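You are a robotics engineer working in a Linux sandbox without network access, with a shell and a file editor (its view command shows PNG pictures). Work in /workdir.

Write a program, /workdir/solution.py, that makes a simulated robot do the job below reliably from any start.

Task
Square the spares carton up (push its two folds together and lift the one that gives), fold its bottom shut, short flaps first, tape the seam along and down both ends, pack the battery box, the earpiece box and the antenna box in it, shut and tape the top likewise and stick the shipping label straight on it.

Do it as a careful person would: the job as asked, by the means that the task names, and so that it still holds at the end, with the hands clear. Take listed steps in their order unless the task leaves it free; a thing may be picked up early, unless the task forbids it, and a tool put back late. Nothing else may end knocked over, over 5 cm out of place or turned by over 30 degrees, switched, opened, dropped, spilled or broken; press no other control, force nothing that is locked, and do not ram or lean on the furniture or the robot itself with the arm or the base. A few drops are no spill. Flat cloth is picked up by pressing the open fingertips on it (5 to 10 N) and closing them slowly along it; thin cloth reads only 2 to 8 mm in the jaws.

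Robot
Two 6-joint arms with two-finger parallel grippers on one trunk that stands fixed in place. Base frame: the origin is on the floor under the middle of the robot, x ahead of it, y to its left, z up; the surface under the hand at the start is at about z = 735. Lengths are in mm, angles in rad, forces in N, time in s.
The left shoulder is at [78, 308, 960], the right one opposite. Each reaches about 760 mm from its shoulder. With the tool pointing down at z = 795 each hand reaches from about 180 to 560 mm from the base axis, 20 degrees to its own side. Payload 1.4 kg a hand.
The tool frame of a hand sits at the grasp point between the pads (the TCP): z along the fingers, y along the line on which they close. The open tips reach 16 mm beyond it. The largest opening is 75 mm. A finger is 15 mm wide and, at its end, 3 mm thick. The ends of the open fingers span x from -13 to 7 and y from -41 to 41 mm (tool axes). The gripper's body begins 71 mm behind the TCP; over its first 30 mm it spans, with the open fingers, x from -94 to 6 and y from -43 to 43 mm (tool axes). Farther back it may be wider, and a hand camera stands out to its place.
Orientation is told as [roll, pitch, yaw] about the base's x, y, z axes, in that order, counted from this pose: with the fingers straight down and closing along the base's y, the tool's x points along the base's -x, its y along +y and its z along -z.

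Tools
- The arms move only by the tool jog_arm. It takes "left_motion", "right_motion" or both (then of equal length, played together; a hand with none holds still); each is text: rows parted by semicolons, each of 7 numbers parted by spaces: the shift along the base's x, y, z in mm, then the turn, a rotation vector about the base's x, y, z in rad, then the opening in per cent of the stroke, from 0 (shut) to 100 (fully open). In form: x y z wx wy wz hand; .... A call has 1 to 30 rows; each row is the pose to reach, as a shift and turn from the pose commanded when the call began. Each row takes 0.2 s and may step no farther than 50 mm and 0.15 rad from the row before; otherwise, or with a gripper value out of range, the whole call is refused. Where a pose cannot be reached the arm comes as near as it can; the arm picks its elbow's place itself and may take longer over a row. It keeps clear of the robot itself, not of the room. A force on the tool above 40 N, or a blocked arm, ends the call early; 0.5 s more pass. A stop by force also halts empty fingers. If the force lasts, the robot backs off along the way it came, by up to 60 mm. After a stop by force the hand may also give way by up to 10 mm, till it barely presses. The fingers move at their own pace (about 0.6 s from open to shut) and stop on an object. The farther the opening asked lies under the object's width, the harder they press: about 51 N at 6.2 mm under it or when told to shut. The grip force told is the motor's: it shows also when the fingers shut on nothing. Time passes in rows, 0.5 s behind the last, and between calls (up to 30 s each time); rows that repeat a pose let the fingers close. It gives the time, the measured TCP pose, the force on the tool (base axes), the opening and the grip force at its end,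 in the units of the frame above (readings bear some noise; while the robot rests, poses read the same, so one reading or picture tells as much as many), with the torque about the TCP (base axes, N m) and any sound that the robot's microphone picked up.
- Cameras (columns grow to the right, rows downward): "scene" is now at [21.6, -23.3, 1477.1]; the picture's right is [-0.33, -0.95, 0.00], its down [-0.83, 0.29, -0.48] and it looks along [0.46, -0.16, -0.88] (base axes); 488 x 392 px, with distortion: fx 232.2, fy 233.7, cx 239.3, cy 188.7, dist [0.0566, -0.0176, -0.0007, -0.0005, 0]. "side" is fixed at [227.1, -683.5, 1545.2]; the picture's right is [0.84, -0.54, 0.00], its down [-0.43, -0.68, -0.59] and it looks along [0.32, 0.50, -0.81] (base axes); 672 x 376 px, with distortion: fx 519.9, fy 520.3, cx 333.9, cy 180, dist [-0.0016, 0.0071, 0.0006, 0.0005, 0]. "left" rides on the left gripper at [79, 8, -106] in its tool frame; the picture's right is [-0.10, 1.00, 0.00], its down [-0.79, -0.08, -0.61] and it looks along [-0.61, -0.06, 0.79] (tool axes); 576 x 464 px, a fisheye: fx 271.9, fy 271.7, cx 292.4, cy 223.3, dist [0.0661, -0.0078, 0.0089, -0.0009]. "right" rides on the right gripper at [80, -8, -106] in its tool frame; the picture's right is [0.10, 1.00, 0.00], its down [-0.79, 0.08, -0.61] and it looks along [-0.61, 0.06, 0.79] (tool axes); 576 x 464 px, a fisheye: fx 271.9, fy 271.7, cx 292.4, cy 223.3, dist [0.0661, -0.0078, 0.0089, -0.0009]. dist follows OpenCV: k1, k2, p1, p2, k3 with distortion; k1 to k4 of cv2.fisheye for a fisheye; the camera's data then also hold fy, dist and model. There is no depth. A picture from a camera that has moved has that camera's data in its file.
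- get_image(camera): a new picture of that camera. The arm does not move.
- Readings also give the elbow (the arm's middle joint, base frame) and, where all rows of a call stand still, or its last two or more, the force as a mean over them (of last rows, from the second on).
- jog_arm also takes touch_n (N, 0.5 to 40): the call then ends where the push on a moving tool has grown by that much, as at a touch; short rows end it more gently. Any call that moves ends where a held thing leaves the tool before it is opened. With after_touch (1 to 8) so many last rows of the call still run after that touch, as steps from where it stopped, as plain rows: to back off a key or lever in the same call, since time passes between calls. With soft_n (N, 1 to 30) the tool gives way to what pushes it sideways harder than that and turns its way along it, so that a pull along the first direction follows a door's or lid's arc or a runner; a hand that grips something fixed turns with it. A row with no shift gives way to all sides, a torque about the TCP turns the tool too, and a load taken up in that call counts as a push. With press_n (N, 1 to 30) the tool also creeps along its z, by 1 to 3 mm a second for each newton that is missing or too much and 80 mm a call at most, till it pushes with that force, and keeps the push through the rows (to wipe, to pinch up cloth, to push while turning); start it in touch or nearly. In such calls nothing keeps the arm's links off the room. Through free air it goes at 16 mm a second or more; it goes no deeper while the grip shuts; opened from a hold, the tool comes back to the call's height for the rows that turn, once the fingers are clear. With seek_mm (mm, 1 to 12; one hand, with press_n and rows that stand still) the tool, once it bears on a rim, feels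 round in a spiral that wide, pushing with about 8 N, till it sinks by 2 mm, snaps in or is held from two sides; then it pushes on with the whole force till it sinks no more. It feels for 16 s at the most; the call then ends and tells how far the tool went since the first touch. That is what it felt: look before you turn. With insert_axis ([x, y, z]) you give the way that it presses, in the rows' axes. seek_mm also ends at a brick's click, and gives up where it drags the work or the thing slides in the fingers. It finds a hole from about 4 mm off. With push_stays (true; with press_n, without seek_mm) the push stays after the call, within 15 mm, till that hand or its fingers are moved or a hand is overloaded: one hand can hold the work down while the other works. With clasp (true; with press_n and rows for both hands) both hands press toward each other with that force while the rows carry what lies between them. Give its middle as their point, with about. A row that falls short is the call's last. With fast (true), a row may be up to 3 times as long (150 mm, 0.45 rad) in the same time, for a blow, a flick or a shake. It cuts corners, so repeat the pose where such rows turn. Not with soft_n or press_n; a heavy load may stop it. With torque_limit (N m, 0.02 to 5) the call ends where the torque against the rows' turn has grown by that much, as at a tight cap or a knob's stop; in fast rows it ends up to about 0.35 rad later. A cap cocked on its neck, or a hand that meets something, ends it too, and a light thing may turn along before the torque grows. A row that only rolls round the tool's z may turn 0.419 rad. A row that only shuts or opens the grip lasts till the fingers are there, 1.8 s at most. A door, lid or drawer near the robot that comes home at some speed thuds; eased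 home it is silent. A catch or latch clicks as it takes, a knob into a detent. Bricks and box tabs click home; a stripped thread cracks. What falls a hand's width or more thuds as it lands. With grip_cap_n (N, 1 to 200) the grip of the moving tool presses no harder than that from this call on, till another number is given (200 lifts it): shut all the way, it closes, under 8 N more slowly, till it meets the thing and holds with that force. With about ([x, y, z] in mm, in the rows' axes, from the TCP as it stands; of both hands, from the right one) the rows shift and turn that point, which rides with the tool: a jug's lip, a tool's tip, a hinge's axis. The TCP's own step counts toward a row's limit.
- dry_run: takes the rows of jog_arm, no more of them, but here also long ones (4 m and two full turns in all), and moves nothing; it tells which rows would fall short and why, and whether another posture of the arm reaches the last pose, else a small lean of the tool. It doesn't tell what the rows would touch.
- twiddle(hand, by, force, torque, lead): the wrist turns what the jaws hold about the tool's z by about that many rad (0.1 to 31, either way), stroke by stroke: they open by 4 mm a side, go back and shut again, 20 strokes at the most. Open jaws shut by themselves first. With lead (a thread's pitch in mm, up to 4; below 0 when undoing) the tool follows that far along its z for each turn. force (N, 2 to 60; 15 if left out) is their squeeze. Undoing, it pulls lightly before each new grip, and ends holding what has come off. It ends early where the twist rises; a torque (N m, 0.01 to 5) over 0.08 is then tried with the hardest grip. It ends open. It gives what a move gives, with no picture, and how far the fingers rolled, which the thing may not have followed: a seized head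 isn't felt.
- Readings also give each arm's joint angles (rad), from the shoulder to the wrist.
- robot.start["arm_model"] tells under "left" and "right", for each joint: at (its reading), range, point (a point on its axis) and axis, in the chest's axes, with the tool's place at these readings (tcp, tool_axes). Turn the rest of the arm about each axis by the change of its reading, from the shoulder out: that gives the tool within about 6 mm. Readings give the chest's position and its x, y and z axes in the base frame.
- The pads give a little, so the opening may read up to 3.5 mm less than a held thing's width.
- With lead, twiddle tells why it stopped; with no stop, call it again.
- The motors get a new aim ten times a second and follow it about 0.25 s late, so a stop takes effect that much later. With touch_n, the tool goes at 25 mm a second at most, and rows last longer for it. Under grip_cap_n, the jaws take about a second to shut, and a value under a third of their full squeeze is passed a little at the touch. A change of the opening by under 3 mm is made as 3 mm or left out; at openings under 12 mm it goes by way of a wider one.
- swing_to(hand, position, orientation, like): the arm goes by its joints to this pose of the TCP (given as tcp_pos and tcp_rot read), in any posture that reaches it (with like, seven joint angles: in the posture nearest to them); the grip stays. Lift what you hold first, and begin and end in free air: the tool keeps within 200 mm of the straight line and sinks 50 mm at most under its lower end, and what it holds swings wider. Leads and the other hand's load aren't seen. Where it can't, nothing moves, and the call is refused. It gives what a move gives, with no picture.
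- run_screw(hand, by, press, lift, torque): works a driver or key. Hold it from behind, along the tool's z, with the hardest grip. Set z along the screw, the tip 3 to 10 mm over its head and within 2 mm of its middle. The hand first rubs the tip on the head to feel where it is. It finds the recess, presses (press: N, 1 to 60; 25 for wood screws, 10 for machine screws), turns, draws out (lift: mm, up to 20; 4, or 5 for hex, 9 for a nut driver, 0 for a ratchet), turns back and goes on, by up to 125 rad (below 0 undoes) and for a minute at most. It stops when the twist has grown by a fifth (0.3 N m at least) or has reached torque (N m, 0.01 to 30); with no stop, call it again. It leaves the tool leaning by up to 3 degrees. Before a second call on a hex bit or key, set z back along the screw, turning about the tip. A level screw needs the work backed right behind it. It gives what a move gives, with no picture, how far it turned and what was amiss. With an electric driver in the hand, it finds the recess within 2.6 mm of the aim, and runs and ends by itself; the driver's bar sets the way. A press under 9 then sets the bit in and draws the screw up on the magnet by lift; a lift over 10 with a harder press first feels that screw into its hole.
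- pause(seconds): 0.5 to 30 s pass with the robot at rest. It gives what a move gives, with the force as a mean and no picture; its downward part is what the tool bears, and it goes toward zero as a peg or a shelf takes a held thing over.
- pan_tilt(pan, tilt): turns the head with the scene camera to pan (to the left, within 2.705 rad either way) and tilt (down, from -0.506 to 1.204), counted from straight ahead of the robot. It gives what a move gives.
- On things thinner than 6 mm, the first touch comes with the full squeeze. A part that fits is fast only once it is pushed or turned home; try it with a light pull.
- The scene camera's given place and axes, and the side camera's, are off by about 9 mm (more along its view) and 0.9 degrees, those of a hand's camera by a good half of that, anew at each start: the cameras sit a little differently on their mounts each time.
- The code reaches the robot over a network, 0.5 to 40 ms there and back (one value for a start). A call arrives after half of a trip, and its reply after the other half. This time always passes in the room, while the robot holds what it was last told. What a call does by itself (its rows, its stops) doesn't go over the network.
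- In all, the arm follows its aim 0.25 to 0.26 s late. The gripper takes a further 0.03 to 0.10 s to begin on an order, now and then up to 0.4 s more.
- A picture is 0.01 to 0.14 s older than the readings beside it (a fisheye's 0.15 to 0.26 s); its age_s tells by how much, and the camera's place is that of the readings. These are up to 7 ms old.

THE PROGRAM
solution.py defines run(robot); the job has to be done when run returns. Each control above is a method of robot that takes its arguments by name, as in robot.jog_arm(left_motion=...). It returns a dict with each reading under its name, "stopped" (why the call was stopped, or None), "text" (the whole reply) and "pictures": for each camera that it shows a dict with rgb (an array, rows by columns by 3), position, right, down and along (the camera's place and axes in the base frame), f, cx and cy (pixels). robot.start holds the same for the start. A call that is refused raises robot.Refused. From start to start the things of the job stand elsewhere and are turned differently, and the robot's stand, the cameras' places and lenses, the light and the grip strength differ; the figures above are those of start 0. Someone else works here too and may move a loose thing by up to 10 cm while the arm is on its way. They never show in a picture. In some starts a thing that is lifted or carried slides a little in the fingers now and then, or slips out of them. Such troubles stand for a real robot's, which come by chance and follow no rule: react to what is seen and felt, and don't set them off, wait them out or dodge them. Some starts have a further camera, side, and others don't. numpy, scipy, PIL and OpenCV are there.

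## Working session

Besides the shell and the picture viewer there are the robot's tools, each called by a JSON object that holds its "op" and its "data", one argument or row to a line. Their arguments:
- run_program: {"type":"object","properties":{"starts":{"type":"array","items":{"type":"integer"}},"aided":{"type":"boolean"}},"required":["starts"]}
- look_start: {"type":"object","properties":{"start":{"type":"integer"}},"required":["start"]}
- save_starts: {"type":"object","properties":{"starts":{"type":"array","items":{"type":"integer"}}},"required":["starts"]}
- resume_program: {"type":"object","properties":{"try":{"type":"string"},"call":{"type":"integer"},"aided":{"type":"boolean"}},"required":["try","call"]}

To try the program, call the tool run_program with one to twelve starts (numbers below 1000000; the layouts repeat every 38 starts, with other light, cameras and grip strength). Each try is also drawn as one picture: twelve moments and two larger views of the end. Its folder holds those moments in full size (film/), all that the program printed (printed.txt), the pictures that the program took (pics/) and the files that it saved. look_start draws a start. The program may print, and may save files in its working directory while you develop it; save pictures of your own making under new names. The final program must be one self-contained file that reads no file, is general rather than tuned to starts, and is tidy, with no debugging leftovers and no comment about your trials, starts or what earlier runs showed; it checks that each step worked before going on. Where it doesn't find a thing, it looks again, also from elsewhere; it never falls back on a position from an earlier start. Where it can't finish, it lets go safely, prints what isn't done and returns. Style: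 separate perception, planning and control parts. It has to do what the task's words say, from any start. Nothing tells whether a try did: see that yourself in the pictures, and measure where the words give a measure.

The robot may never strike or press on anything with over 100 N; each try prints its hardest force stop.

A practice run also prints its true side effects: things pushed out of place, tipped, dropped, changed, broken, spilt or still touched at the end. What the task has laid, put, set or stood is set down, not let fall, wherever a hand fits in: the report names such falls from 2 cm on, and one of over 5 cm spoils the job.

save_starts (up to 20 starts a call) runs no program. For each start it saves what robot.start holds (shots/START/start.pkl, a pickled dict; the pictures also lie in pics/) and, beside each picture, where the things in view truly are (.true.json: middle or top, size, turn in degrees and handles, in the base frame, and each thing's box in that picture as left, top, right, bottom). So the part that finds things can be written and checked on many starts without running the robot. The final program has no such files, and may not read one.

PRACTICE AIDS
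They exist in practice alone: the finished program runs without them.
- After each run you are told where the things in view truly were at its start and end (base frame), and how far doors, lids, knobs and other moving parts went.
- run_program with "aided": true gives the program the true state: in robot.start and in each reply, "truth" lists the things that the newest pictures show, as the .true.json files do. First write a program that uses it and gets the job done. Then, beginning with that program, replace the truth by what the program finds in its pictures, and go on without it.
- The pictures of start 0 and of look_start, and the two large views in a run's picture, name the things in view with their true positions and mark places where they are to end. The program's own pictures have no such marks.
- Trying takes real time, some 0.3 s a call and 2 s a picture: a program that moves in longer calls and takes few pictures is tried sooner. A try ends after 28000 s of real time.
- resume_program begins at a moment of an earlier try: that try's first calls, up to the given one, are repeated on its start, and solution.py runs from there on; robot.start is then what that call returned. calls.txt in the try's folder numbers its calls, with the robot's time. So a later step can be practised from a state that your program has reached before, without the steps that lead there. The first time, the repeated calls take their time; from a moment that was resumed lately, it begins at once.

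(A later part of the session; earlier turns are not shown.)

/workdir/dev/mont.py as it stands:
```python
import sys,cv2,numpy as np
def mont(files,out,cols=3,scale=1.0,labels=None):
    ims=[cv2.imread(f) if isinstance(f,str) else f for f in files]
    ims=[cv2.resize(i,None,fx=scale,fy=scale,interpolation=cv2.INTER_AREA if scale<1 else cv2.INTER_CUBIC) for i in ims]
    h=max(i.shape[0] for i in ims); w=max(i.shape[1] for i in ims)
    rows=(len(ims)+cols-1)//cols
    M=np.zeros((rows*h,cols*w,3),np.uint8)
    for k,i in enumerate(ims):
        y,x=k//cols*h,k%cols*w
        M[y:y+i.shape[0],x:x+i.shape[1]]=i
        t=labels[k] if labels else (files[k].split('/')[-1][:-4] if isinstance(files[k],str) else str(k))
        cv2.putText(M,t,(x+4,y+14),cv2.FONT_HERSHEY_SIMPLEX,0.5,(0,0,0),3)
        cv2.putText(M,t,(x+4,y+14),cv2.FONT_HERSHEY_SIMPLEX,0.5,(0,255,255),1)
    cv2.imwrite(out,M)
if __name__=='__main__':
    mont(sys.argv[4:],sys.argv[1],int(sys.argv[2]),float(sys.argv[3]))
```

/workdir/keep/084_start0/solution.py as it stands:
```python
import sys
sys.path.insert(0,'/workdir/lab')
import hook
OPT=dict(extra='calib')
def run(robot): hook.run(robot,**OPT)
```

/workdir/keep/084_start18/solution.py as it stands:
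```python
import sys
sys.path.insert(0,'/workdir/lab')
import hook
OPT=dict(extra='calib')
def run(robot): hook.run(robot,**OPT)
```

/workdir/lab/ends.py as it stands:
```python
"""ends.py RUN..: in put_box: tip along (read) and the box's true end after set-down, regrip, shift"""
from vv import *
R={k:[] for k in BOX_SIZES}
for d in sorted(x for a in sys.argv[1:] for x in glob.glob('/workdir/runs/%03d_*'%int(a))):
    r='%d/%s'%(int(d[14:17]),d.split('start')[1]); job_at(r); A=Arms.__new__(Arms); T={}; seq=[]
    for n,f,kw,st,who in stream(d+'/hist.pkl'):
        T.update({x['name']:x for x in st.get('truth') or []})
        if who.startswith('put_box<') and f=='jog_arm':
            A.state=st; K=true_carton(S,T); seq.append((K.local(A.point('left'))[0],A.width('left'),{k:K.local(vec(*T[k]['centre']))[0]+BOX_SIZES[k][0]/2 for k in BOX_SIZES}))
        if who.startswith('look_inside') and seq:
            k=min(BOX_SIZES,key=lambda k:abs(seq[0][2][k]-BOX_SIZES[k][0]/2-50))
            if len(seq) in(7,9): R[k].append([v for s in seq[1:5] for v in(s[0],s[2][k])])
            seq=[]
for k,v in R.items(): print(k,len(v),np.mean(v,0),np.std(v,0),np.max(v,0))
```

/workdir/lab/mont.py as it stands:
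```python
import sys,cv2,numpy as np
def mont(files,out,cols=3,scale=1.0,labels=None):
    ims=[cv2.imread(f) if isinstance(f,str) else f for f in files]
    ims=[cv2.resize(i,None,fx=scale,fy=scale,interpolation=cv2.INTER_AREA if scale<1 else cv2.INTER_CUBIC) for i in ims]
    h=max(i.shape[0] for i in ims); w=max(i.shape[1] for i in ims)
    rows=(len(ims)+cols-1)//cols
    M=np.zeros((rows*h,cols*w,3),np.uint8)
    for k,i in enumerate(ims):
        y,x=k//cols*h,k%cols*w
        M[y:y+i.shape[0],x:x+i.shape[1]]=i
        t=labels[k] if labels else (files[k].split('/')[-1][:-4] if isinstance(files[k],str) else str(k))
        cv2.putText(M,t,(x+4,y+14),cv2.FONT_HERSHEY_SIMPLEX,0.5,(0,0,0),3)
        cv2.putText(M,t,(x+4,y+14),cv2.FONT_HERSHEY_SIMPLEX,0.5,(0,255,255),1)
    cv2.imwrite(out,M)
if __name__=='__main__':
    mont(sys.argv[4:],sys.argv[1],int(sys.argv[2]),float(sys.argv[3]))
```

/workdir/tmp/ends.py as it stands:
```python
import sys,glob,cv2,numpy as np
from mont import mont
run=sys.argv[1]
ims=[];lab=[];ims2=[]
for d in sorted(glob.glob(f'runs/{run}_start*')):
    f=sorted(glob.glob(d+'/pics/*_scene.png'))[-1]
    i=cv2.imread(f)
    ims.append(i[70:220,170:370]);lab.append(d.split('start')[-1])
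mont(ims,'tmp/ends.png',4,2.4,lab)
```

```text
truly, at the start (base frame, mm): spares carton middle [450.0, -195.0, 737.0], turned -90.0 degrees; battery box middle [331.0, 51.0, 749.0], turned -3.0 degrees; spares carton inside top [405.0, -195.0, 823.0], turned -90.0 degrees; earpiece box middle [438.0, 29.0, 751.0], turned 89.0 degrees; antenna box middle [401.0, 153.0, 748.0], turned -157.0 degrees; shipping label middle [600.0, 50.0, 810.0], turned -90.0 degrees; spares carton front bottom flap middle [356.0, -195.0, 737.0], turned to 0.0 degrees (shut 90.0, open 0.0); spares carton left bottom flap middle [360.0, -160.0, 744.0], turned to 0.0 degrees (shut 90.0, open 0.0); spares carton left wall middle [450.0, -160.0, 744.0], turned to 2.0 degrees (shut 90.0, open 0.0); spares carton back bottom flap middle [356.0, -365.0, 747.0], turned to 0.0 degrees (shut 90.0, open 0.0); spares carton back wall middle [450.0, -365.0, 747.0], turned to 178.0 degrees (shut 90.0, open 0.0); spares carton right bottom flap middle [360.0, -400.0, 740.0], turned to -0.0 degrees (shut 90.0, open 0.0); spares carton right wall middle [450.0, -400.0, 740.0], turned to 2.0 degrees (shut 90.0, open 0.0); spares carton front top flap middle [544.0, -195.0, 737.0], turned to 0.0 degrees (shut 90.0, open 0.0); spares carton left top flap middle [540.0, -160.0, 744.0], turned to 0.0 degrees (shut 90.0, open 0.0); spares carton back top flap middle [544.0, -365.0, 747.0], turned to 0.0 degrees (shut 90.0, open 0.0)
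truly, at the end (base frame, mm): spares carton middle [540.0, -123.0, 787.0], turned -43.0 degrees; battery box middle [450.0, -238.0, 755.0], turned -43.0 degrees; spares carton inside top [481.0, -186.0, 743.0], turned -43.0 degrees; earpiece box middle [533.0, -154.0, 757.0], turned 137.0 degrees; antenna box middle [500.0, -204.0, 754.0], turned 138.0 degrees; shipping label middle [516.0, -161.0, 840.0], turned -135.0 degrees; red tape gun middle [463.0, -616.0, 764.0], turned 11.0 degrees; spares carton back wall middle [425.0, -253.0, 787.0], turned to 91.4 degrees (shut 90.0, open 0.0); spares carton back top flap middle [454.0, -221.0, 838.0], turned to 90.2 degrees (shut 90.0, open 0.0); spares carton right top flap middle [540.0, -242.0, 834.0], turned to 90.0 degrees (shut 90.0, open 0.0); spares carton right wall middle [572.0, -271.0, 787.0], turned to 88.6 degrees (shut 90.0, open 0.0); spares carton back bottom flap middle [454.0, -221.0, 737.0], turned to 90.0 degrees (shut 90.0, open 0.0)
truly, parts that move: spares carton front bottom flap turns from 90 (shut) to 0 (open) degrees: 0 at the start, -0.3 to 90.3 on the way, 90 at the end; spares carton left bottom flap turns from 90 (shut) to 0 (open) degrees: 0 at the start, -1.5 to 147.4 on the way, 89.7 at the end; spares carton left wall turns from 90 (shut) to 0 (open) degrees: 2 at the start, 2 to 135 on the way, 88.6 at the end; spares carton back bottom flap turns from 90 (shut) to 0 (open) degrees: 0 at the start, -10.8 to 90.3 on the way, 90 at the end; spares carton back wall turns from 90 (shut) to 0 (open) degrees: 178 at the start, 45 to 178 on the way, 91.4 at the end; spares carton right bottom flap turns from 90 (shut) to 0 (open) degrees: -0 at the start, -0 to 148.6 on the way, 89.7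 at the end; spares carton right wall turns from 90 (shut) to 0 (open) degrees: 2 at the start, 2 to 135 on the way, 88.6 at the end; spares carton front top flap turns from 90 (shut) to 0 (open) degrees: 0 at the start, -1.8 to 90.3 on the way, 90.3 at the end
Trouble: the earpiece box is not between the fingers.

start 6013: the program ran to its end; ended at 1116 s after 578 calls; force stops 0; side effects: none; picture: runs/143_start6013/film.png
truly, at the start (base frame, mm): spares carton middle [425.0, -102.0, 737.0], turned -66.0 degrees; battery box middle [307.0, 153.0, 749.0], turned -84.0 degrees; spares carton inside top [385.0, -121.0, 823.0], turned -66.0 degrees; earpiece box middle [514.0, 145.0, 751.0], turned 52.0 degrees; antenna box middle [501.0, 250.0, 748.0], turned 180.0 degrees; shipping label middle [639.0, 116.0, 810.0], turned -74.0 degrees; spares carton front bottom flap middle [340.0, -141.0, 737.0], turned to 0.0 degrees (shut 90.0, open 0.0); spares carton left bottom flap middle [329.0, -108.0, 744.0], turned to 0.0 degrees (shut 90.0, open 0.0); spares carton left wall middle [411.0, -70.0, 744.0], turned to 2.0 degrees (shut 90.0, open 0.0); spares carton back bottom flap middle [410.0, -296.0, 747.0], turned to 0.0 degrees (shut 90.0, open 0.0); spares carton back wall middle [495.0, -257.0, 747.0], turned to 178.0 degrees (shut 90.0, open 0.0); spares carton right bottom flap middle [428.0, -326.0, 740.0], turned to -0.0 degrees (shut 90.0, open 0.0); spares carton left top flap middle [493.0, -33.0, 744.0], turned to 0.0 degrees (shut 90.0, open 0.0); spares carton front top flap middle [511.0, -64.0, 737.0], turned to 0.0 degrees (shut 90.0, open 0.0); spares carton right wall middle [510.0, -289.0, 740.0], turned to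 2.0 degrees (shut 90.0, open 0.0); spares carton back top flap middle [581.0, -218.0, 747.0], turned to 0.0 degrees (shut 90.0, open 0.0)
truly, at the end (base frame, mm): spares carton middle [537.0, -84.0, 787.0], turned -43.0 degrees; battery box middle [446.0, -198.0, 755.0], turned -43.0 degrees; spares carton inside top [478.0, -147.0, 743.0], turned -43.0 degrees; earpiece box middle [531.0, -115.0, 757.0], turned -43.0 degrees; antenna box middle [477.0, -149.0, 755.0], turned 138.0 degrees; shipping label middle [514.0, -113.0, 840.0], turned -135.0 degrees; red tape gun middle [496.0, -482.0, 764.0], turned 19.0 degrees; spares carton back wall middle [419.0, -211.0, 787.0], turned to 90.7 degrees (shut 90.0, open 0.0); spares carton back top flap middle [449.0, -180.0, 838.0], turned to 90.2 degrees (shut 90.0, open 0.0)
truly, parts that move: spares carton front bottom flap turns from 90 (shut) to 0 (open) degrees: 0 at the start, -0.7 to 90.3 on the way, 90 at the end; spares carton left bottom flap turns from 90 (shut) to 0 (open) degrees: 0 at the start, -1.1 to 148.1 on the way, 89.7 at the end; spares carton left wall turns from 90 (shut) to 0 (open) degrees: 2 at the start, 2 to 135 on the way, 89.3 at the end; spares carton back bottom flap turns from 90 (shut) to 0 (open) degrees: 0 at the start, -11.6 to 90.3 on the way, 90 at the end; spares carton back wall turns from 90 (shut) to 0 (open) degrees: 178 at the start, 45 to 178 on the way, 90.7 at the end; spares carton right bottom flap turns from 90 (shut) to 0 (open) degrees: -0 at the start, -0 to 141.5 on the way, 89.7 at the end; spares carton left top flap turns from 90 (shut) to 0 (open) degrees: 0 at the start, 0 to 148.3 on the way, 90.4 at the end; spares carton front top flap turns from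 90 (shut) to 0 (open) degrees: 0 at the start, -2.5 to 90.3 on the way, 90.3 at the end

start 6014: the program ran to its end; ended at 1096 s after 569 calls; force stops 0; side effects: none; picture: runs/143_start6014/film.png
truly, at the start (base frame, mm): spares carton middle [500.0, -145.0, 737.0], turned -90.0 degrees; battery box middle [395.0, 60.0, 749.0], turned 0.0 degrees; spares carton inside top [455.0, -145.0, 823.0], turned -90.0 degrees; earpiece box middle [520.0, 89.0, 751.0], turned 39.0 degrees; antenna box middle [380.0, 157.0, 748.0], turned -27.0 degrees; shipping label middle [650.0, 100.0, 810.0], turned -90.0 degrees; spares carton back bottom flap middle [406.0, -315.0, 747.0], turned to 0.0 degrees (shut 90.0, open 0.0); spares carton front bottom flap middle [406.0, -145.0, 737.0], turned to 0.0 degrees (shut 90.0, open 0.0); spares carton left bottom flap middle [410.0, -110.0, 744.0], turned to 0.0 degrees (shut 90.0, open 0.0); spares carton back wall middle [500.0, -315.0, 747.0], turned to 178.0 degrees (shut 90.0, open 0.0); spares carton left wall middle [500.0, -110.0, 744.0], turned to 2.0 degrees (shut 90.0, open 0.0); spares carton back top flap middle [594.0, -315.0, 747.0], turned to 0.0 degrees (shut 90.0, open 0.0); spares carton front top flap middle [594.0, -145.0, 737.0], turned to 0.0 degrees (shut 90.0, open 0.0); spares carton left top flap middle [590.0, -110.0, 744.0], turned to 0.0 degrees (shut 90.0, open 0.0); red tape gun middle [514.0, -566.0, 764.0], turned 10.0 degrees
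truly, at the end (base frame, mm): spares carton middle [539.0, -104.0, 787.0], turned -44.0 degrees; battery box middle [447.0, -216.0, 755.0], turned -45.0 degrees; spares carton inside top [479.0, -167.0, 743.0], turned -44.0 degrees; earpiece box middle [534.0, -136.0, 757.0], turned -43.0 degrees; antenna box middle [478.0, -167.0, 755.0], turned -42.0 degrees; shipping label middle [510.0, -135.0, 840.0], turned -133.0 degrees; red tape gun middle [518.0, -568.0, 764.0], turned 11.0 degrees; spares carton back wall middle [420.0, -231.0, 787.0], turned to 90.4 degrees (shut 90.0, open 0.0); spares carton back top flap middle [450.0, -200.0, 838.0], turned to 90.2 degrees (shut 90.0, open 0.0); spares carton right top flap middle [537.0, -222.0, 834.0], turned to 90.2 degrees (shut 90.0, open 0.0)
truly, parts that move: spares carton back bottom flap turns from 90 (shut) to 0 (open) degrees: 0 at the start, -10.6 to 90.3 on the way, 90 at the end; spares carton front bottom flap turns from 90 (shut) to 0 (open) degrees: 0 at the start, -0.7 to 90.3 on the way, 90 at the end; spares carton left bottom flap turns from 90 (shut) to 0 (open) degrees: 0 at the start, -0.9 to 144.3 on the way, 89.7 at the end; spares carton back wall turns from 90 (shut) to 0 (open) degrees: 178 at the start, 47.4 to 178 on the way, 90.4 at the end; spares carton left wall turns from 90 (shut) to 0 (open) degrees: 2 at the start, 2 to 132.6 on the way, 89.6 at the end; spares carton back top flap turns from 90 (shut) to 0 (open) degrees: 0 at the start, -2.6 to 90.3 on the way, 90.2 at the end; spares carton front top flap turns from 90 (shut) to 0 (open) degrees: 0 at the start, -2 to 90.3 on the way, 90.2 at the end; spares carton left top flap turns from 90 (shut) to 0 (open) degrees: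 0 at the start, 0 to 142.9 on the way, 89.9 at the end
Trouble: the earpiece box is not between the fingers.

start 6015: the program ran to its end; ended at 1163 s after 624 calls; force stops 0; side effects: none; picture: runs/143_start6015/film.png
truly, at the start (base frame, mm): spares carton middle [474.0, -201.0, 737.0], turned -92.0 degrees; battery box middle [440.0, -18.0, 749.0], turned 174.0 degrees; spares carton inside top [430.0, -199.0, 823.0], turned -92.0 degrees; earpiece box middle [542.0, 96.0, 751.0], turned 19.0 degrees; antenna box middle [455.0, 97.0, 748.0], turned -101.0 degrees; shipping label middle [636.0, 9.0, 810.0], turned -88.0 degrees; spares carton left bottom flap middle [386.0, -162.0, 744.0], turned to 0.0 degrees (shut 90.0, open 0.0); spares carton front bottom flap middle [380.0, -197.0, 737.0], turned to 0.0 degrees (shut 90.0, open 0.0); spares carton left wall middle [476.0, -166.0, 744.0], turned to 2.0 degrees (shut 90.0, open 0.0); spares carton back bottom flap middle [373.0, -367.0, 747.0], turned to 0.0 degrees (shut 90.0, open 0.0); spares carton back wall middle [467.0, -371.0, 747.0], turned to 178.0 degrees (shut 90.0, open 0.0); spares carton left top flap middle [565.0, -170.0, 744.0], turned to 0.0 degrees (shut 90.0, open 0.0); spares carton front top flap middle [568.0, -205.0, 737.0], turned to 0.0 degrees (shut 90.0, open 0.0); spares carton back top flap middle [561.0, -375.0, 747.0], turned to 0.0 degrees (shut 90.0, open 0.0); label feeder middle [662.0, 10.0, 772.0], turned -88.0 degrees
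truly, at the end (base frame, mm): spares carton middle [539.0, -119.0, 787.0], turned -43.0 degrees; battery box middle [449.0, -234.0, 755.0], turned -43.0 degrees; spares carton inside top [480.0, -182.0, 743.0], turned -43.0 degrees; earpiece box middle [536.0, -153.0, 757.0], turned -43.0 degrees; antenna box middle [474.0, -184.0, 755.0], turned -41.0 degrees; shipping label middle [517.0, -155.0, 840.0], turned -132.0 degrees; red tape gun middle [567.0, -565.0, 764.0], turned 13.0 degrees; spares carton back wall middle [424.0, -249.0, 787.0], turned to 91.5 degrees (shut 90.0, open 0.0); spares carton back top flap middle [453.0, -217.0, 838.0], turned to 90.2 degrees (shut 90.0, open 0.0); spares carton right top flap middle [539.0, -238.0, 834.0], turned to 90.0 degrees (shut 90.0, open 0.0); spares carton right wall middle [571.0, -267.0, 787.0], turned to 88.5 degrees (shut 90.0, open 0.0); spares carton back bottom flap middle [453.0, -217.0, 737.0], turned to 90.0 degrees (shut 90.0, open 0.0)
truly, parts that move: spares carton left bottom flap turns from 90 (shut) to 0 (open) degrees: 0 at the start, 0 to 144.6 on the way, 89.7 at the end; spares carton front bottom flap turns from 90 (shut) to 0 (open) degrees: 0 at the start, -0.4 to 90.3 on the way, 90 at the end; spares carton left wall turns from 90 (shut) to 0 (open) degrees: 2 at the start, 2 to 135 on the way, 88.5 at the end; spares carton back bottom flap turns from 90 (shut) to 0 (open) degrees: 0 at the start, -12 to 90.3 on the way, 90 at the end; spares carton back wall turns from 90 (shut) to 0 (open) degrees: 178 at the start, 45 to 178 on the way, 91.5 at the end; spares carton left top flap turns from 90 (shut) to 0 (open) degrees: 0 at the start, 0 to 144.8 on the way, 90 at the end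; spares carton front top flap turns from 90 (shut) to 0 (open) degrees: 0 at the start, -2.9 to 90.3 on the way, 90.3 at the end; spares carton back top flap turns from 90 (shut) to 0 (open) degrees: 0 at the start, -2.3 to 90.3 on the way, 90.2 at the end

start 6016: the program ran to its end; ended at 1124 s after 567 calls; force stops 0; side effects: none; picture: runs/143_start6016/film.png
truly, at the start (base frame, mm): spares carton middle [461.0, -180.0, 737.0], turned -105.0 degrees; battery box middle [496.0, 35.0, 749.0], turned 48.0 degrees; spares carton inside top [418.0, -168.0, 823.0], turned -105.0 degrees; earpiece box middle [590.0, 124.0, 751.0], turned 93.0 degrees; antenna box middle [365.0, 77.0, 748.0], turned 159.0 degrees; shipping label middle [603.0, 3.0, 810.0], turned -95.0 degrees; spares carton left bottom flap middle [383.0, -123.0, 744.0], turned to 0.0 degrees (shut 90.0, open 0.0); spares carton front bottom flap middle [370.0, -156.0, 737.0], turned to 0.0 degrees (shut 90.0, open 0.0); spares carton left wall middle [470.0, -146.0, 744.0], turned to 2.0 degrees (shut 90.0, open 0.0); spares carton back bottom flap middle [327.0, -320.0, 747.0], turned to 0.0 degrees (shut 90.0, open 0.0); spares carton back wall middle [418.0, -344.0, 747.0], turned to 178.0 degrees (shut 90.0, open 0.0); spares carton right bottom flap middle [322.0, -355.0, 740.0], turned to -0.0 degrees (shut 90.0, open 0.0); spares carton left top flap middle [557.0, -168.0, 744.0], turned to 0.0 degrees (shut 90.0, open 0.0); spares carton front top flap middle [552.0, -203.0, 737.0], turned to 0.0 degrees (shut 90.0, open 0.0); spares carton right wall middle [409.0, -378.0, 740.0], turned to 2.0 degrees (shut 90.0, open 0.0); spares carton back top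 flap middle [509.0, -368.0, 747.0], turned to 0.0 degrees (shut 90.0, open 0.0)
truly, at the end (base frame, mm): spares carton middle [519.0, -119.0, 787.0], turned -42.0 degrees; battery box middle [428.0, -233.0, 755.0], turned -42.0 degrees; spares carton inside top [461.0, -183.0, 743.0], turned -42.0 degrees; earpiece box middle [512.0, -149.0, 757.0], turned 138.0 degrees; antenna box middle [458.0, -185.0, 755.0], turned 139.0 degrees; shipping label middle [494.0, -153.0, 840.0], turned -134.0 degrees; red tape gun middle [444.0, -611.0, 764.0], turned 7.0 degrees; spares carton back wall middle [403.0, -248.0, 787.0], turned to 90.6 degrees (shut 90.0, open 0.0); spares carton back top flap middle [432.0, -216.0, 838.0], turned to 90.2 degrees (shut 90.0, open 0.0); spares carton right top flap middle [519.0, -236.0, 834.0], turned to 90.0 degrees (shut 90.0, open 0.0); spares carton right wall middle [551.0, -265.0, 787.0], turned to 89.4 degrees (shut 90.0, open 0.0); spares carton back bottom flap middle [432.0, -216.0, 737.0], turned to 90.0 degrees (shut 90.0, open 0.0)
truly, parts that move: spares carton left bottom flap turns from 90 (shut) to 0 (open) degrees: 0 at the start, -1.5 to 143.1 on the way, 89.7 at the end; spares carton front bottom flap turns from 90 (shut) to 0 (open) degrees: 0 at the start, -0.3 to 90.3 on the way, 90 at the end; spares carton left wall turns from 90 (shut) to 0 (open) degrees: 2 at the start, 2 to 135 on the way, 89.4 at the end; spares carton back bottom flap turns from 90 (shut) to 0 (open) degrees: 0 at the start, -12.1 to 90.3 on the way, 90 at the end; spares carton back wall turns from 90 (shut) to 0 (open) degrees: 178 at the start, 45 to 178 on the way, 90.6 at the end; spares carton right bottom flap turns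 from 90 (shut) to 0 (open) degrees: -0 at the start, -0 to 144 on the way, 89.7 at the end; spares carton left top flap turns from 90 (shut) to 0 (open) degrees: 0 at the start, 0 to 144.1 on the way, 90 at the end; spares carton front top flap turns from 90 (shut) to 0 (open) degrees: 0 at the start, -1.7 to 90.3 on the way, 90.3 at the end
Trouble: the battery box is not between the fingers.

start 6020: the program ran to its end; ended at 1065 s after 553 calls; force stops 0; side effects: none; picture: runs/143_start6020/film.png
truly, at the start (base frame, mm): spares carton middle [371.0, -128.0, 737.0], turned -63.0 degrees; battery box middle [467.0, 143.0, 749.0], turned -66.0 degrees; spares carton inside top [331.0, -148.0, 823.0], turned -63.0 degrees; earpiece box middle [465.0, 250.0, 751.0], turned -78.0 degrees; antenna box middle [334.0, 143.0, 748.0], turned 19.0 degrees; shipping label middle [638.0, 123.0, 810.0], turned -70.0 degrees; spares carton left wall middle [355.0, -96.0, 744.0], turned to 2.0 degrees (shut 90.0, open 0.0); spares carton left bottom flap middle [274.0, -136.0, 744.0], turned to 0.0 degrees (shut 90.0, open 0.0); spares carton front bottom flap middle [287.0, -170.0, 737.0], turned to 0.0 degrees (shut 90.0, open 0.0); spares carton left top flap middle [435.0, -56.0, 744.0], turned to 0.0 degrees (shut 90.0, open 0.0); spares carton front top flap middle [455.0, -86.0, 737.0], turned to 0.0 degrees (shut 90.0, open 0.0); spares carton back wall middle [446.0, -280.0, 747.0], turned to 178.0 degrees (shut 90.0, open 0.0); spares carton back bottom flap middle [362.0, -322.0, 747.0], turned to 0.0 degrees (shut 90.0, open 0.0); spares carton back top flap middle [530.0, -238.0, 747.0], turned to 0.0 degrees (shut 90.0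, open 0.0); spares carton right bottom flap middle [382.0, -351.0, 740.0], turned to -0.0 degrees (shut 90.0, open 0.0); label feeder middle [662.0, 132.0, 772.0], turned -70.0 degrees
truly, at the end (base frame, mm): spares carton middle [546.0, -83.0, 787.0], turned -44.0 degrees; battery box middle [453.0, -195.0, 755.0], turned -45.0 degrees; spares carton inside top [486.0, -146.0, 743.0], turned -44.0 degrees; earpiece box middle [538.0, -115.0, 757.0], turned -41.0 degrees; antenna box middle [484.0, -144.0, 755.0], turned -42.0 degrees; shipping label middle [520.0, -111.0, 840.0], turned -135.0 degrees; red tape gun middle [533.0, -485.0, 764.0], turned 4.0 degrees; spares carton back wall middle [426.0, -209.0, 787.0], turned to 90.0 degrees (shut 90.0, open 0.0); spares carton back top flap middle [456.0, -177.0, 838.0], turned to 90.2 degrees (shut 90.0, open 0.0)
truly, parts that move: spares carton left wall turns from 90 (shut) to 0 (open) degrees: 2 at the start, 2 to 135 on the way, 90 at the end; spares carton left bottom flap turns from 90 (shut) to 0 (open) degrees: 0 at the start, -1.3 to 144 on the way, 89.7 at the end; spares carton front bottom flap turns from 90 (shut) to 0 (open) degrees: 0 at the start, -0.7 to 90.3 on the way, 90 at the end; spares carton left top flap turns from 90 (shut) to 0 (open) degrees: 0 at the start, 0 to 145.8 on the way, 90.2 at the end; spares carton front top flap turns from 90 (shut) to 0 (open) degrees: 0 at the start, -2.2 to 90.3 on the way, 90.3 at the end; spares carton back wall turns from 90 (shut) to 0 (open) degrees: 178 at the start, 45 to 178 on the way, 90 at the end; spares carton back bottom flap turns from 90 (shut) to 0 (open) degrees: 0 at the start, -8.2 to 90.3 on the way, 90 at the end; spares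 carton back top flap turns from 90 (shut) to 0 (open) degrees: 0 at the start, -4.1 to 90.3 on the way, 90.2 at the end

start 6021: the program ran to its end; ended at 1164 s after 592 calls; force stops 0; side effects: none; picture: runs/143_start6021/film.png
truly, at the start (base frame, mm): spares carton middle [443.0, -152.0, 737.0], turned -105.0 degrees; battery box middle [332.0, 86.0, 749.0], turned -59.0 degrees; spares carton inside top [400.0, -140.0, 823.0], turned -105.0 degrees; earpiece box middle [467.0, 72.0, 751.0], turned -9.0 degrees; antenna box middle [459.0, 176.0, 748.0], turned -180.0 degrees; shipping label middle [628.0, 126.0, 810.0], turned -61.0 degrees; spares carton front bottom flap middle [353.0, -127.0, 737.0], turned to 0.0 degrees (shut 90.0, open 0.0); spares carton left bottom flap middle [366.0, -94.0, 744.0], turned to 0.0 degrees (shut 90.0, open 0.0); spares carton back bottom flap middle [308.0, -291.0, 747.0], turned to 0.0 degrees (shut 90.0, open 0.0); spares carton left wall middle [452.0, -118.0, 744.0], turned to 2.0 degrees (shut 90.0, open 0.0); spares carton right bottom flap middle [302.0, -326.0, 740.0], turned to -0.0 degrees (shut 90.0, open 0.0); spares carton back wall middle [398.0, -316.0, 747.0], turned to 178.0 degrees (shut 90.0, open 0.0); spares carton right wall middle [389.0, -350.0, 740.0], turned to 2.0 degrees (shut 90.0, open 0.0); spares carton left top flap middle [539.0, -142.0, 744.0], turned to 0.0 degrees (shut 90.0, open 0.0); spares carton front top flap middle [534.0, -177.0, 737.0], turned to 0.0 degrees (shut 90.0, open 0.0); spares carton back top flap middle [489.0, -341.0, 747.0], turned to 0.0 degrees (shut 90.0, open 0.0)
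truly, at the end (base frame, mm): spares carton middle [536.0, -99.0, 787.0], turned -43.0 degrees; battery box middle [445.0, -214.0, 755.0], turned -43.0 degrees; spares carton inside top [476.0, -162.0, 743.0], turned -43.0 degrees; earpiece box middle [530.0, -130.0, 757.0], turned -43.0 degrees; antenna box middle [477.0, -167.0, 755.0], turned 138.0 degrees; shipping label middle [513.0, -134.0, 840.0], turned -132.0 degrees; red tape gun middle [513.0, -513.0, 764.0], turned 18.0 degrees; spares carton back wall middle [419.0, -228.0, 787.0], turned to 91.3 degrees (shut 90.0, open 0.0); spares carton back top flap middle [449.0, -196.0, 838.0], turned to 90.3 degrees (shut 90.0, open 0.0); spares carton right top flap middle [534.0, -218.0, 833.0], turned to 91.5 degrees (shut 90.0, open 0.0); spares carton right wall middle [566.0, -247.0, 787.0], turned to 88.7 degrees (shut 90.0, open 0.0)
truly, parts that move: spares carton front bottom flap turns from 90 (shut) to 0 (open) degrees: 0 at the start, -0.5 to 90.3 on the way, 90 at the end; spares carton left bottom flap turns from 90 (shut) to 0 (open) degrees: 0 at the start, -1 to 146 on the way, 89.7 at the end; spares carton back bottom flap turns from 90 (shut) to 0 (open) degrees: 0 at the start, -10.6 to 90.3 on the way, 90 at the end; spares carton left wall turns from 90 (shut) to 0 (open) degrees: 2 at the start, 2 to 131.7 on the way, 88.7 at the end; spares carton right bottom flap turns from 90 (shut) to 0 (open) degrees: -0 at the start, -0 to 142 on the way, 89.7 at the end; spares carton back wall turns from 90 (shut) to 0 (open) degrees: 178 at the start, 48.3 to 178 on the way, 91.3 at the end; spares carton right wall turns from 90 (shut) to 0 (open) degrees: 2 at the start, 2 to 131.7 on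 the way, 88.7 at the end; spares carton left top flap turns from 90 (shut) to 0 (open) degrees: 0 at the start, 0 to 145.6 on the way, 90.3 at the end
Trouble: the antenna box is not between the fingers.

start 6044: the program ran to its end; ended at 1116 s after 572 calls; force stops 0; side effects: none; picture: runs/143_start6044/film.png
truly, at the start (base frame, mm): spares carton middle [469.0, -236.0, 737.0], turned -99.0 degrees; battery box middle [399.0, -10.0, 749.0], turned -22.0 degrees; spares carton inside top [425.0, -229.0, 823.0], turned -99.0 degrees; earpiece box middle [375.0, 135.0, 751.0], turned -84.0 degrees; antenna box middle [530.0, -31.0, 748.0], turned -146.0 degrees; shipping label middle [665.0, 59.0, 810.0], turned -88.0 degrees; spares carton front bottom flap middle [377.0, -221.0, 737.0], turned to 0.0 degrees (shut 90.0, open 0.0); spares carton left bottom flap middle [386.0, -187.0, 744.0], turned to 0.0 degrees (shut 90.0, open 0.0); spares carton back bottom flap middle [350.0, -389.0, 747.0], turned to 0.0 degrees (shut 90.0, open 0.0); spares carton left wall middle [475.0, -201.0, 744.0], turned to 2.0 degrees (shut 90.0, open 0.0); spares carton back wall middle [442.0, -403.0, 747.0], turned to 178.0 degrees (shut 90.0, open 0.0); spares carton left top flap middle [564.0, -215.0, 744.0], turned to 0.0 degrees (shut 90.0, open 0.0); spares carton front top flap middle [562.0, -251.0, 737.0], turned to 0.0 degrees (shut 90.0, open 0.0); spares carton back top flap middle [535.0, -418.0, 747.0], turned to 0.0 degrees (shut 90.0, open 0.0)
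truly, at the end (base frame, mm): spares carton middle [536.0, -118.0, 787.0], turned -44.0 degrees; battery box middle [447.0, -234.0, 755.0], turned -44.0 degrees; spares carton inside top [476.0, -181.0, 743.0], turned -44.0 degrees; earpiece box middle [527.0, -151.0, 757.0], turned -38.0 degrees; antenna box middle [475.0, -186.0, 755.0], turned -41.0 degrees; shipping label middle [510.0, -153.0, 840.0], turned -134.0 degrees; spares carton back wall middle [421.0, -248.0, 787.0], turned to 92.3 degrees (shut 90.0, open 0.0); spares carton back top flap middle [451.0, -217.0, 838.0], turned to 90.2 degrees (shut 90.0, open 0.0); red tape gun middle [597.0, -599.0, 764.0], turned 18.0 degrees; spares carton right top flap middle [535.0, -239.0, 834.0], turned to 90.0 degrees (shut 90.0, open 0.0); spares carton right wall middle [567.0, -268.0, 787.0], turned to 87.7 degrees (shut 90.0, open 0.0); spares carton back bottom flap middle [451.0, -217.0, 737.0], turned to 90.0 degrees (shut 90.0, open 0.0)
truly, parts that move: spares carton front bottom flap turns from 90 (shut) to 0 (open) degrees: 0 at the start, -0.1 to 90.3 on the way, 90 at the end; spares carton left bottom flap turns from 90 (shut) to 0 (open) degrees: 0 at the start, 0 to 146.2 on the way, 89.7 at the end; spares carton back bottom flap turns from 90 (shut) to 0 (open) degrees: 0 at the start, -11.7 to 90.3 on the way, 90 at the end; spares carton left wall turns from 90 (shut) to 0 (open) degrees: 2 at the start, 2 to 132.3 on the way, 87.7 at the end; spares carton back wall turns from 90 (shut) to 0 (open) degrees: 178 at the start, 47.7 to 178 on the way, 92.3 at the end; spares carton left top flap turns from 90 (shut) to 0 (open) degrees: 0 at the start, 0 to 145.9 on the way, 90 at the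 end; spares carton front top flap turns from 90 (shut) to 0 (open) degrees: 0 at the start, -2.2 to 90.3 on the way, 90.3 at the end; spares carton back top flap turns from 90 (shut) to 0 (open) degrees: 0 at the start, -3.1 to 90.3 on the way, 90.2 at the end
Trouble: the earpiece box is not between the fingers.

start 6060: the program ran to its end; ended at 1313 s after 701 calls; force stops 0; side effects: none; picture: runs/143_start6060/film.png
truly, at the start (base frame, mm): spares carton middle [515.0, -261.0, 737.0], turned -92.0 degrees; battery box middle [454.0, -61.0, 749.0], turned -18.0 degrees; spares carton inside top [471.0, -259.0, 823.0], turned -92.0 degrees; earpiece box middle [604.0, -65.0, 751.0], turned -56.0 degrees; antenna box middle [442.0, 84.0, 748.0], turned 110.0 degrees; shipping label middle [718.0, 52.0, 810.0], turned -73.0 degrees; spares carton left bottom flap middle [426.0, -223.0, 744.0], turned to 0.0 degrees (shut 90.0, open 0.0); spares carton front bottom flap middle [421.0, -258.0, 737.0], turned to 0.0 degrees (shut 90.0, open 0.0); spares carton back bottom flap middle [417.0, -428.0, 747.0], turned to 0.0 degrees (shut 90.0, open 0.0); spares carton left wall middle [516.0, -226.0, 744.0], turned to 2.0 degrees (shut 90.0, open 0.0); spares carton right bottom flap middle [419.0, -463.0, 740.0], turned to -0.0 degrees (shut 90.0, open 0.0); spares carton back wall middle [510.0, -430.0, 747.0], turned to 178.0 degrees (shut 90.0, open 0.0); spares carton right wall middle [509.0, -466.0, 740.0], turned to 2.0 degrees (shut 90.0, open 0.0); spares carton left top flap middle [606.0, -228.0, 744.0], turned to 0.0 degrees (shut 90.0, open 0.0); spares carton front top flap middle [609.0, -263.0, 737.0], turned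 to 0.0 degrees (shut 90.0, open 0.0); spares carton back top flap middle [604.0, -433.0, 747.0], turned to 0.0 degrees (shut 90.0, open 0.0)
truly, at the end (base frame, mm): spares carton middle [540.0, -121.0, 787.0], turned -43.0 degrees; battery box middle [448.0, -229.0, 755.0], turned -49.0 degrees; spares carton inside top [480.0, -184.0, 743.0], turned -43.0 degrees; earpiece box middle [521.0, -140.0, 754.0], turned -43.0 degrees; antenna box middle [474.0, -177.0, 755.0], turned 138.0 degrees; shipping label middle [507.0, -150.0, 840.0], turned -135.0 degrees; spares carton back wall middle [418.0, -245.0, 787.0], turned to 88.9 degrees (shut 90.0, open 0.0); spares carton back top flap middle [448.0, -214.0, 838.0], turned to 90.2 degrees (shut 90.0, open 0.0); spares carton right top flap middle [537.0, -237.0, 833.0], turned to 92.2 degrees (shut 90.0, open 0.0); red tape gun middle [627.0, -617.0, 764.0], turned 18.0 degrees; spares carton right wall middle [567.0, -267.0, 787.0], turned to 91.1 degrees (shut 90.0, open 0.0); spares carton back bottom flap middle [448.0, -214.0, 737.0], turned to 90.0 degrees (shut 90.0, open 0.0)
truly, parts that move: spares carton left bottom flap turns from 90 (shut) to 0 (open) degrees: 0 at the start, -0.3 to 141.6 on the way, 89.7 at the end; spares carton front bottom flap turns from 90 (shut) to 0 (open) degrees: 0 at the start, -0.8 to 90.3 on the way, 90 at the end; spares carton back bottom flap turns from 90 (shut) to 0 (open) degrees: 0 at the start, -11.1 to 90.3 on the way, 90 at the end; spares carton left wall turns from 90 (shut) to 0 (open) degrees: 2 at the start, 2 to 135 on the way, 91.1 at the end; spares carton right bottom flap turns from 90 (shut) to 0 (open) degrees: -0 at the start, -0 to 149.8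 on the way, 89.7 at the end; spares carton back wall turns from 90 (shut) to 0 (open) degrees: 178 at the start, 45 to 178 on the way, 88.9 at the end; spares carton right wall turns from 90 (shut) to 0 (open) degrees: 2 at the start, 2 to 135 on the way, 91.1 at the end; spares carton left top flap turns from 90 (shut) to 0 (open) degrees: 0 at the start, 0 to 139.2 on the way, 90 at the end
```

```bash
cd /workdir && export OMP_NUM_THREADS=1 PYTHONPATH=$PYTHONPATH:lab:tmp && sed -i 's/4,2.4,lab/4,1.7,lab/' tmp/ends.py; python3 tmp/ends.py 143; cat tmp/ends2.py | tail -12; python3 tmp/ends2.py 143
```

```text
import sys,glob,cv2,numpy as np
from mont import mont
run=sys.argv[1]
for name,k in (('far_top',-1),('far_top2',-2)):
    ims=[];lab=[]
    for d in sorted(glob.glob(f'runs/{run}_start*')):
        f=sorted(glob.glob(d+'/pics/*_right.png'))[k]
        i=cv2.imread(f)
        ims.append(i);lab.append(d.split('start')[-1]+' '+f.split('/')[-1][:3])
    mont(ims,f'tmp/{name}.png',4,0.83,lab)
```

View /workdir/tmp/ends.png

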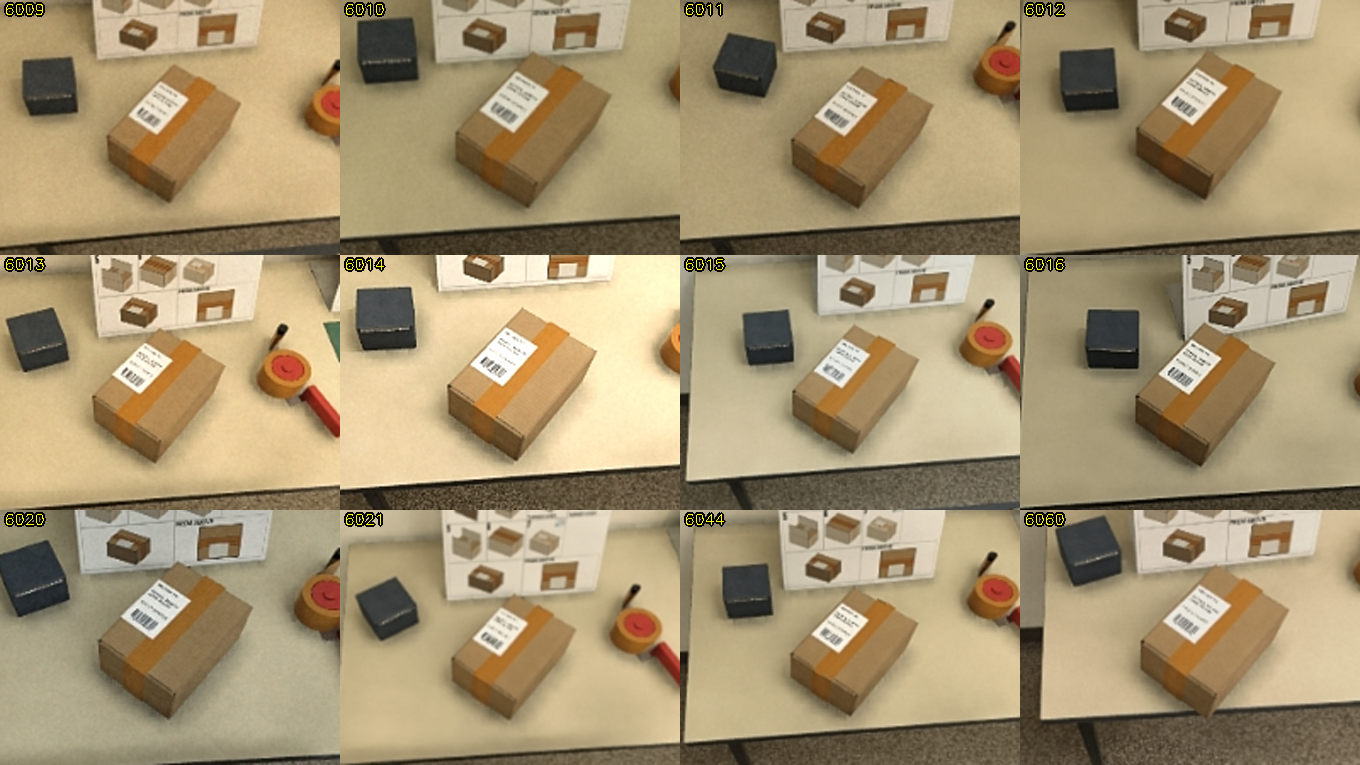

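View /workdir/tmp/far_top2.png

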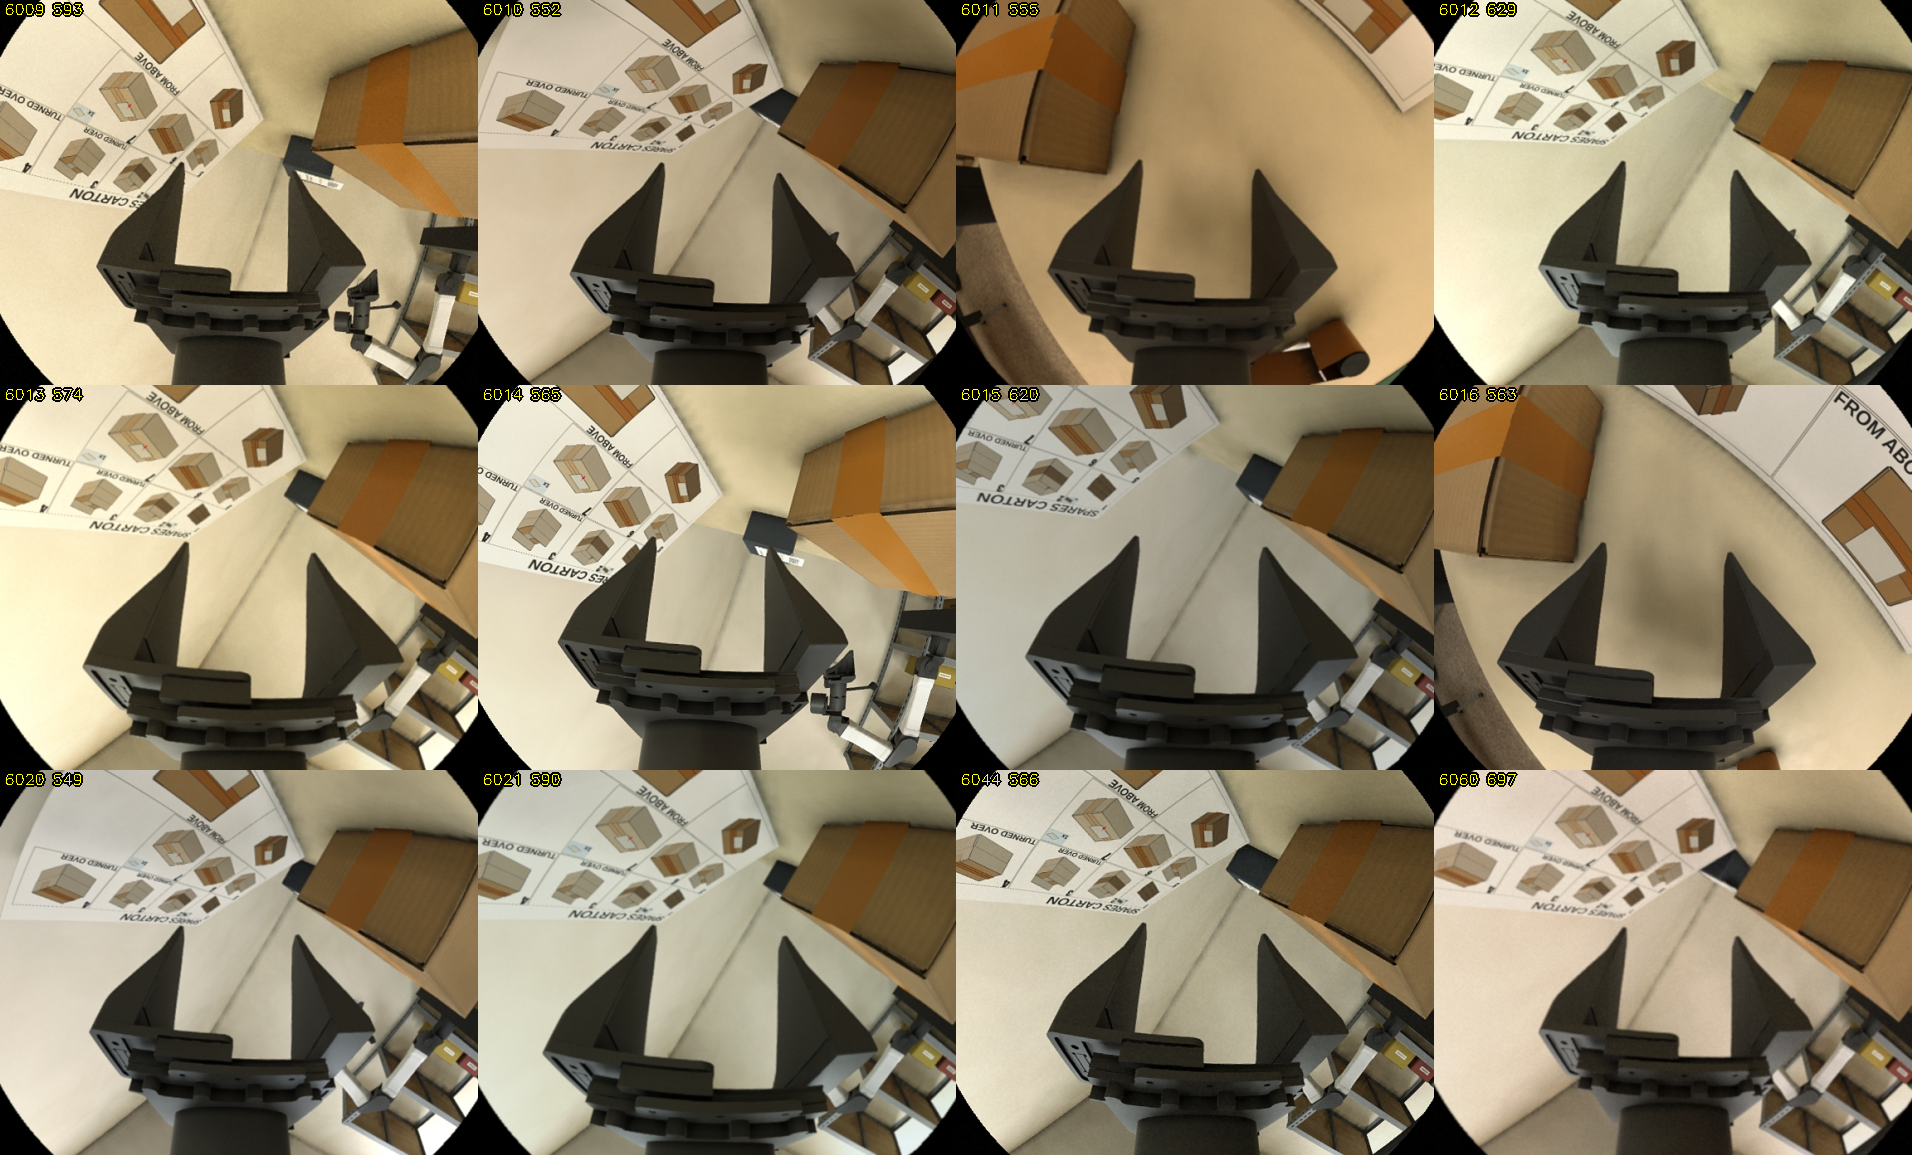

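```bash
cd /workdir && cmp solution.py keep/solution_143.py && echo same && wc -l solution.py && python3 lab/build.py; cmp solution.py keep/solution_143.py && echo still same
```

```text
same
3109 solution.py
3110 lines; 0 long
unused globals: []
still same
```

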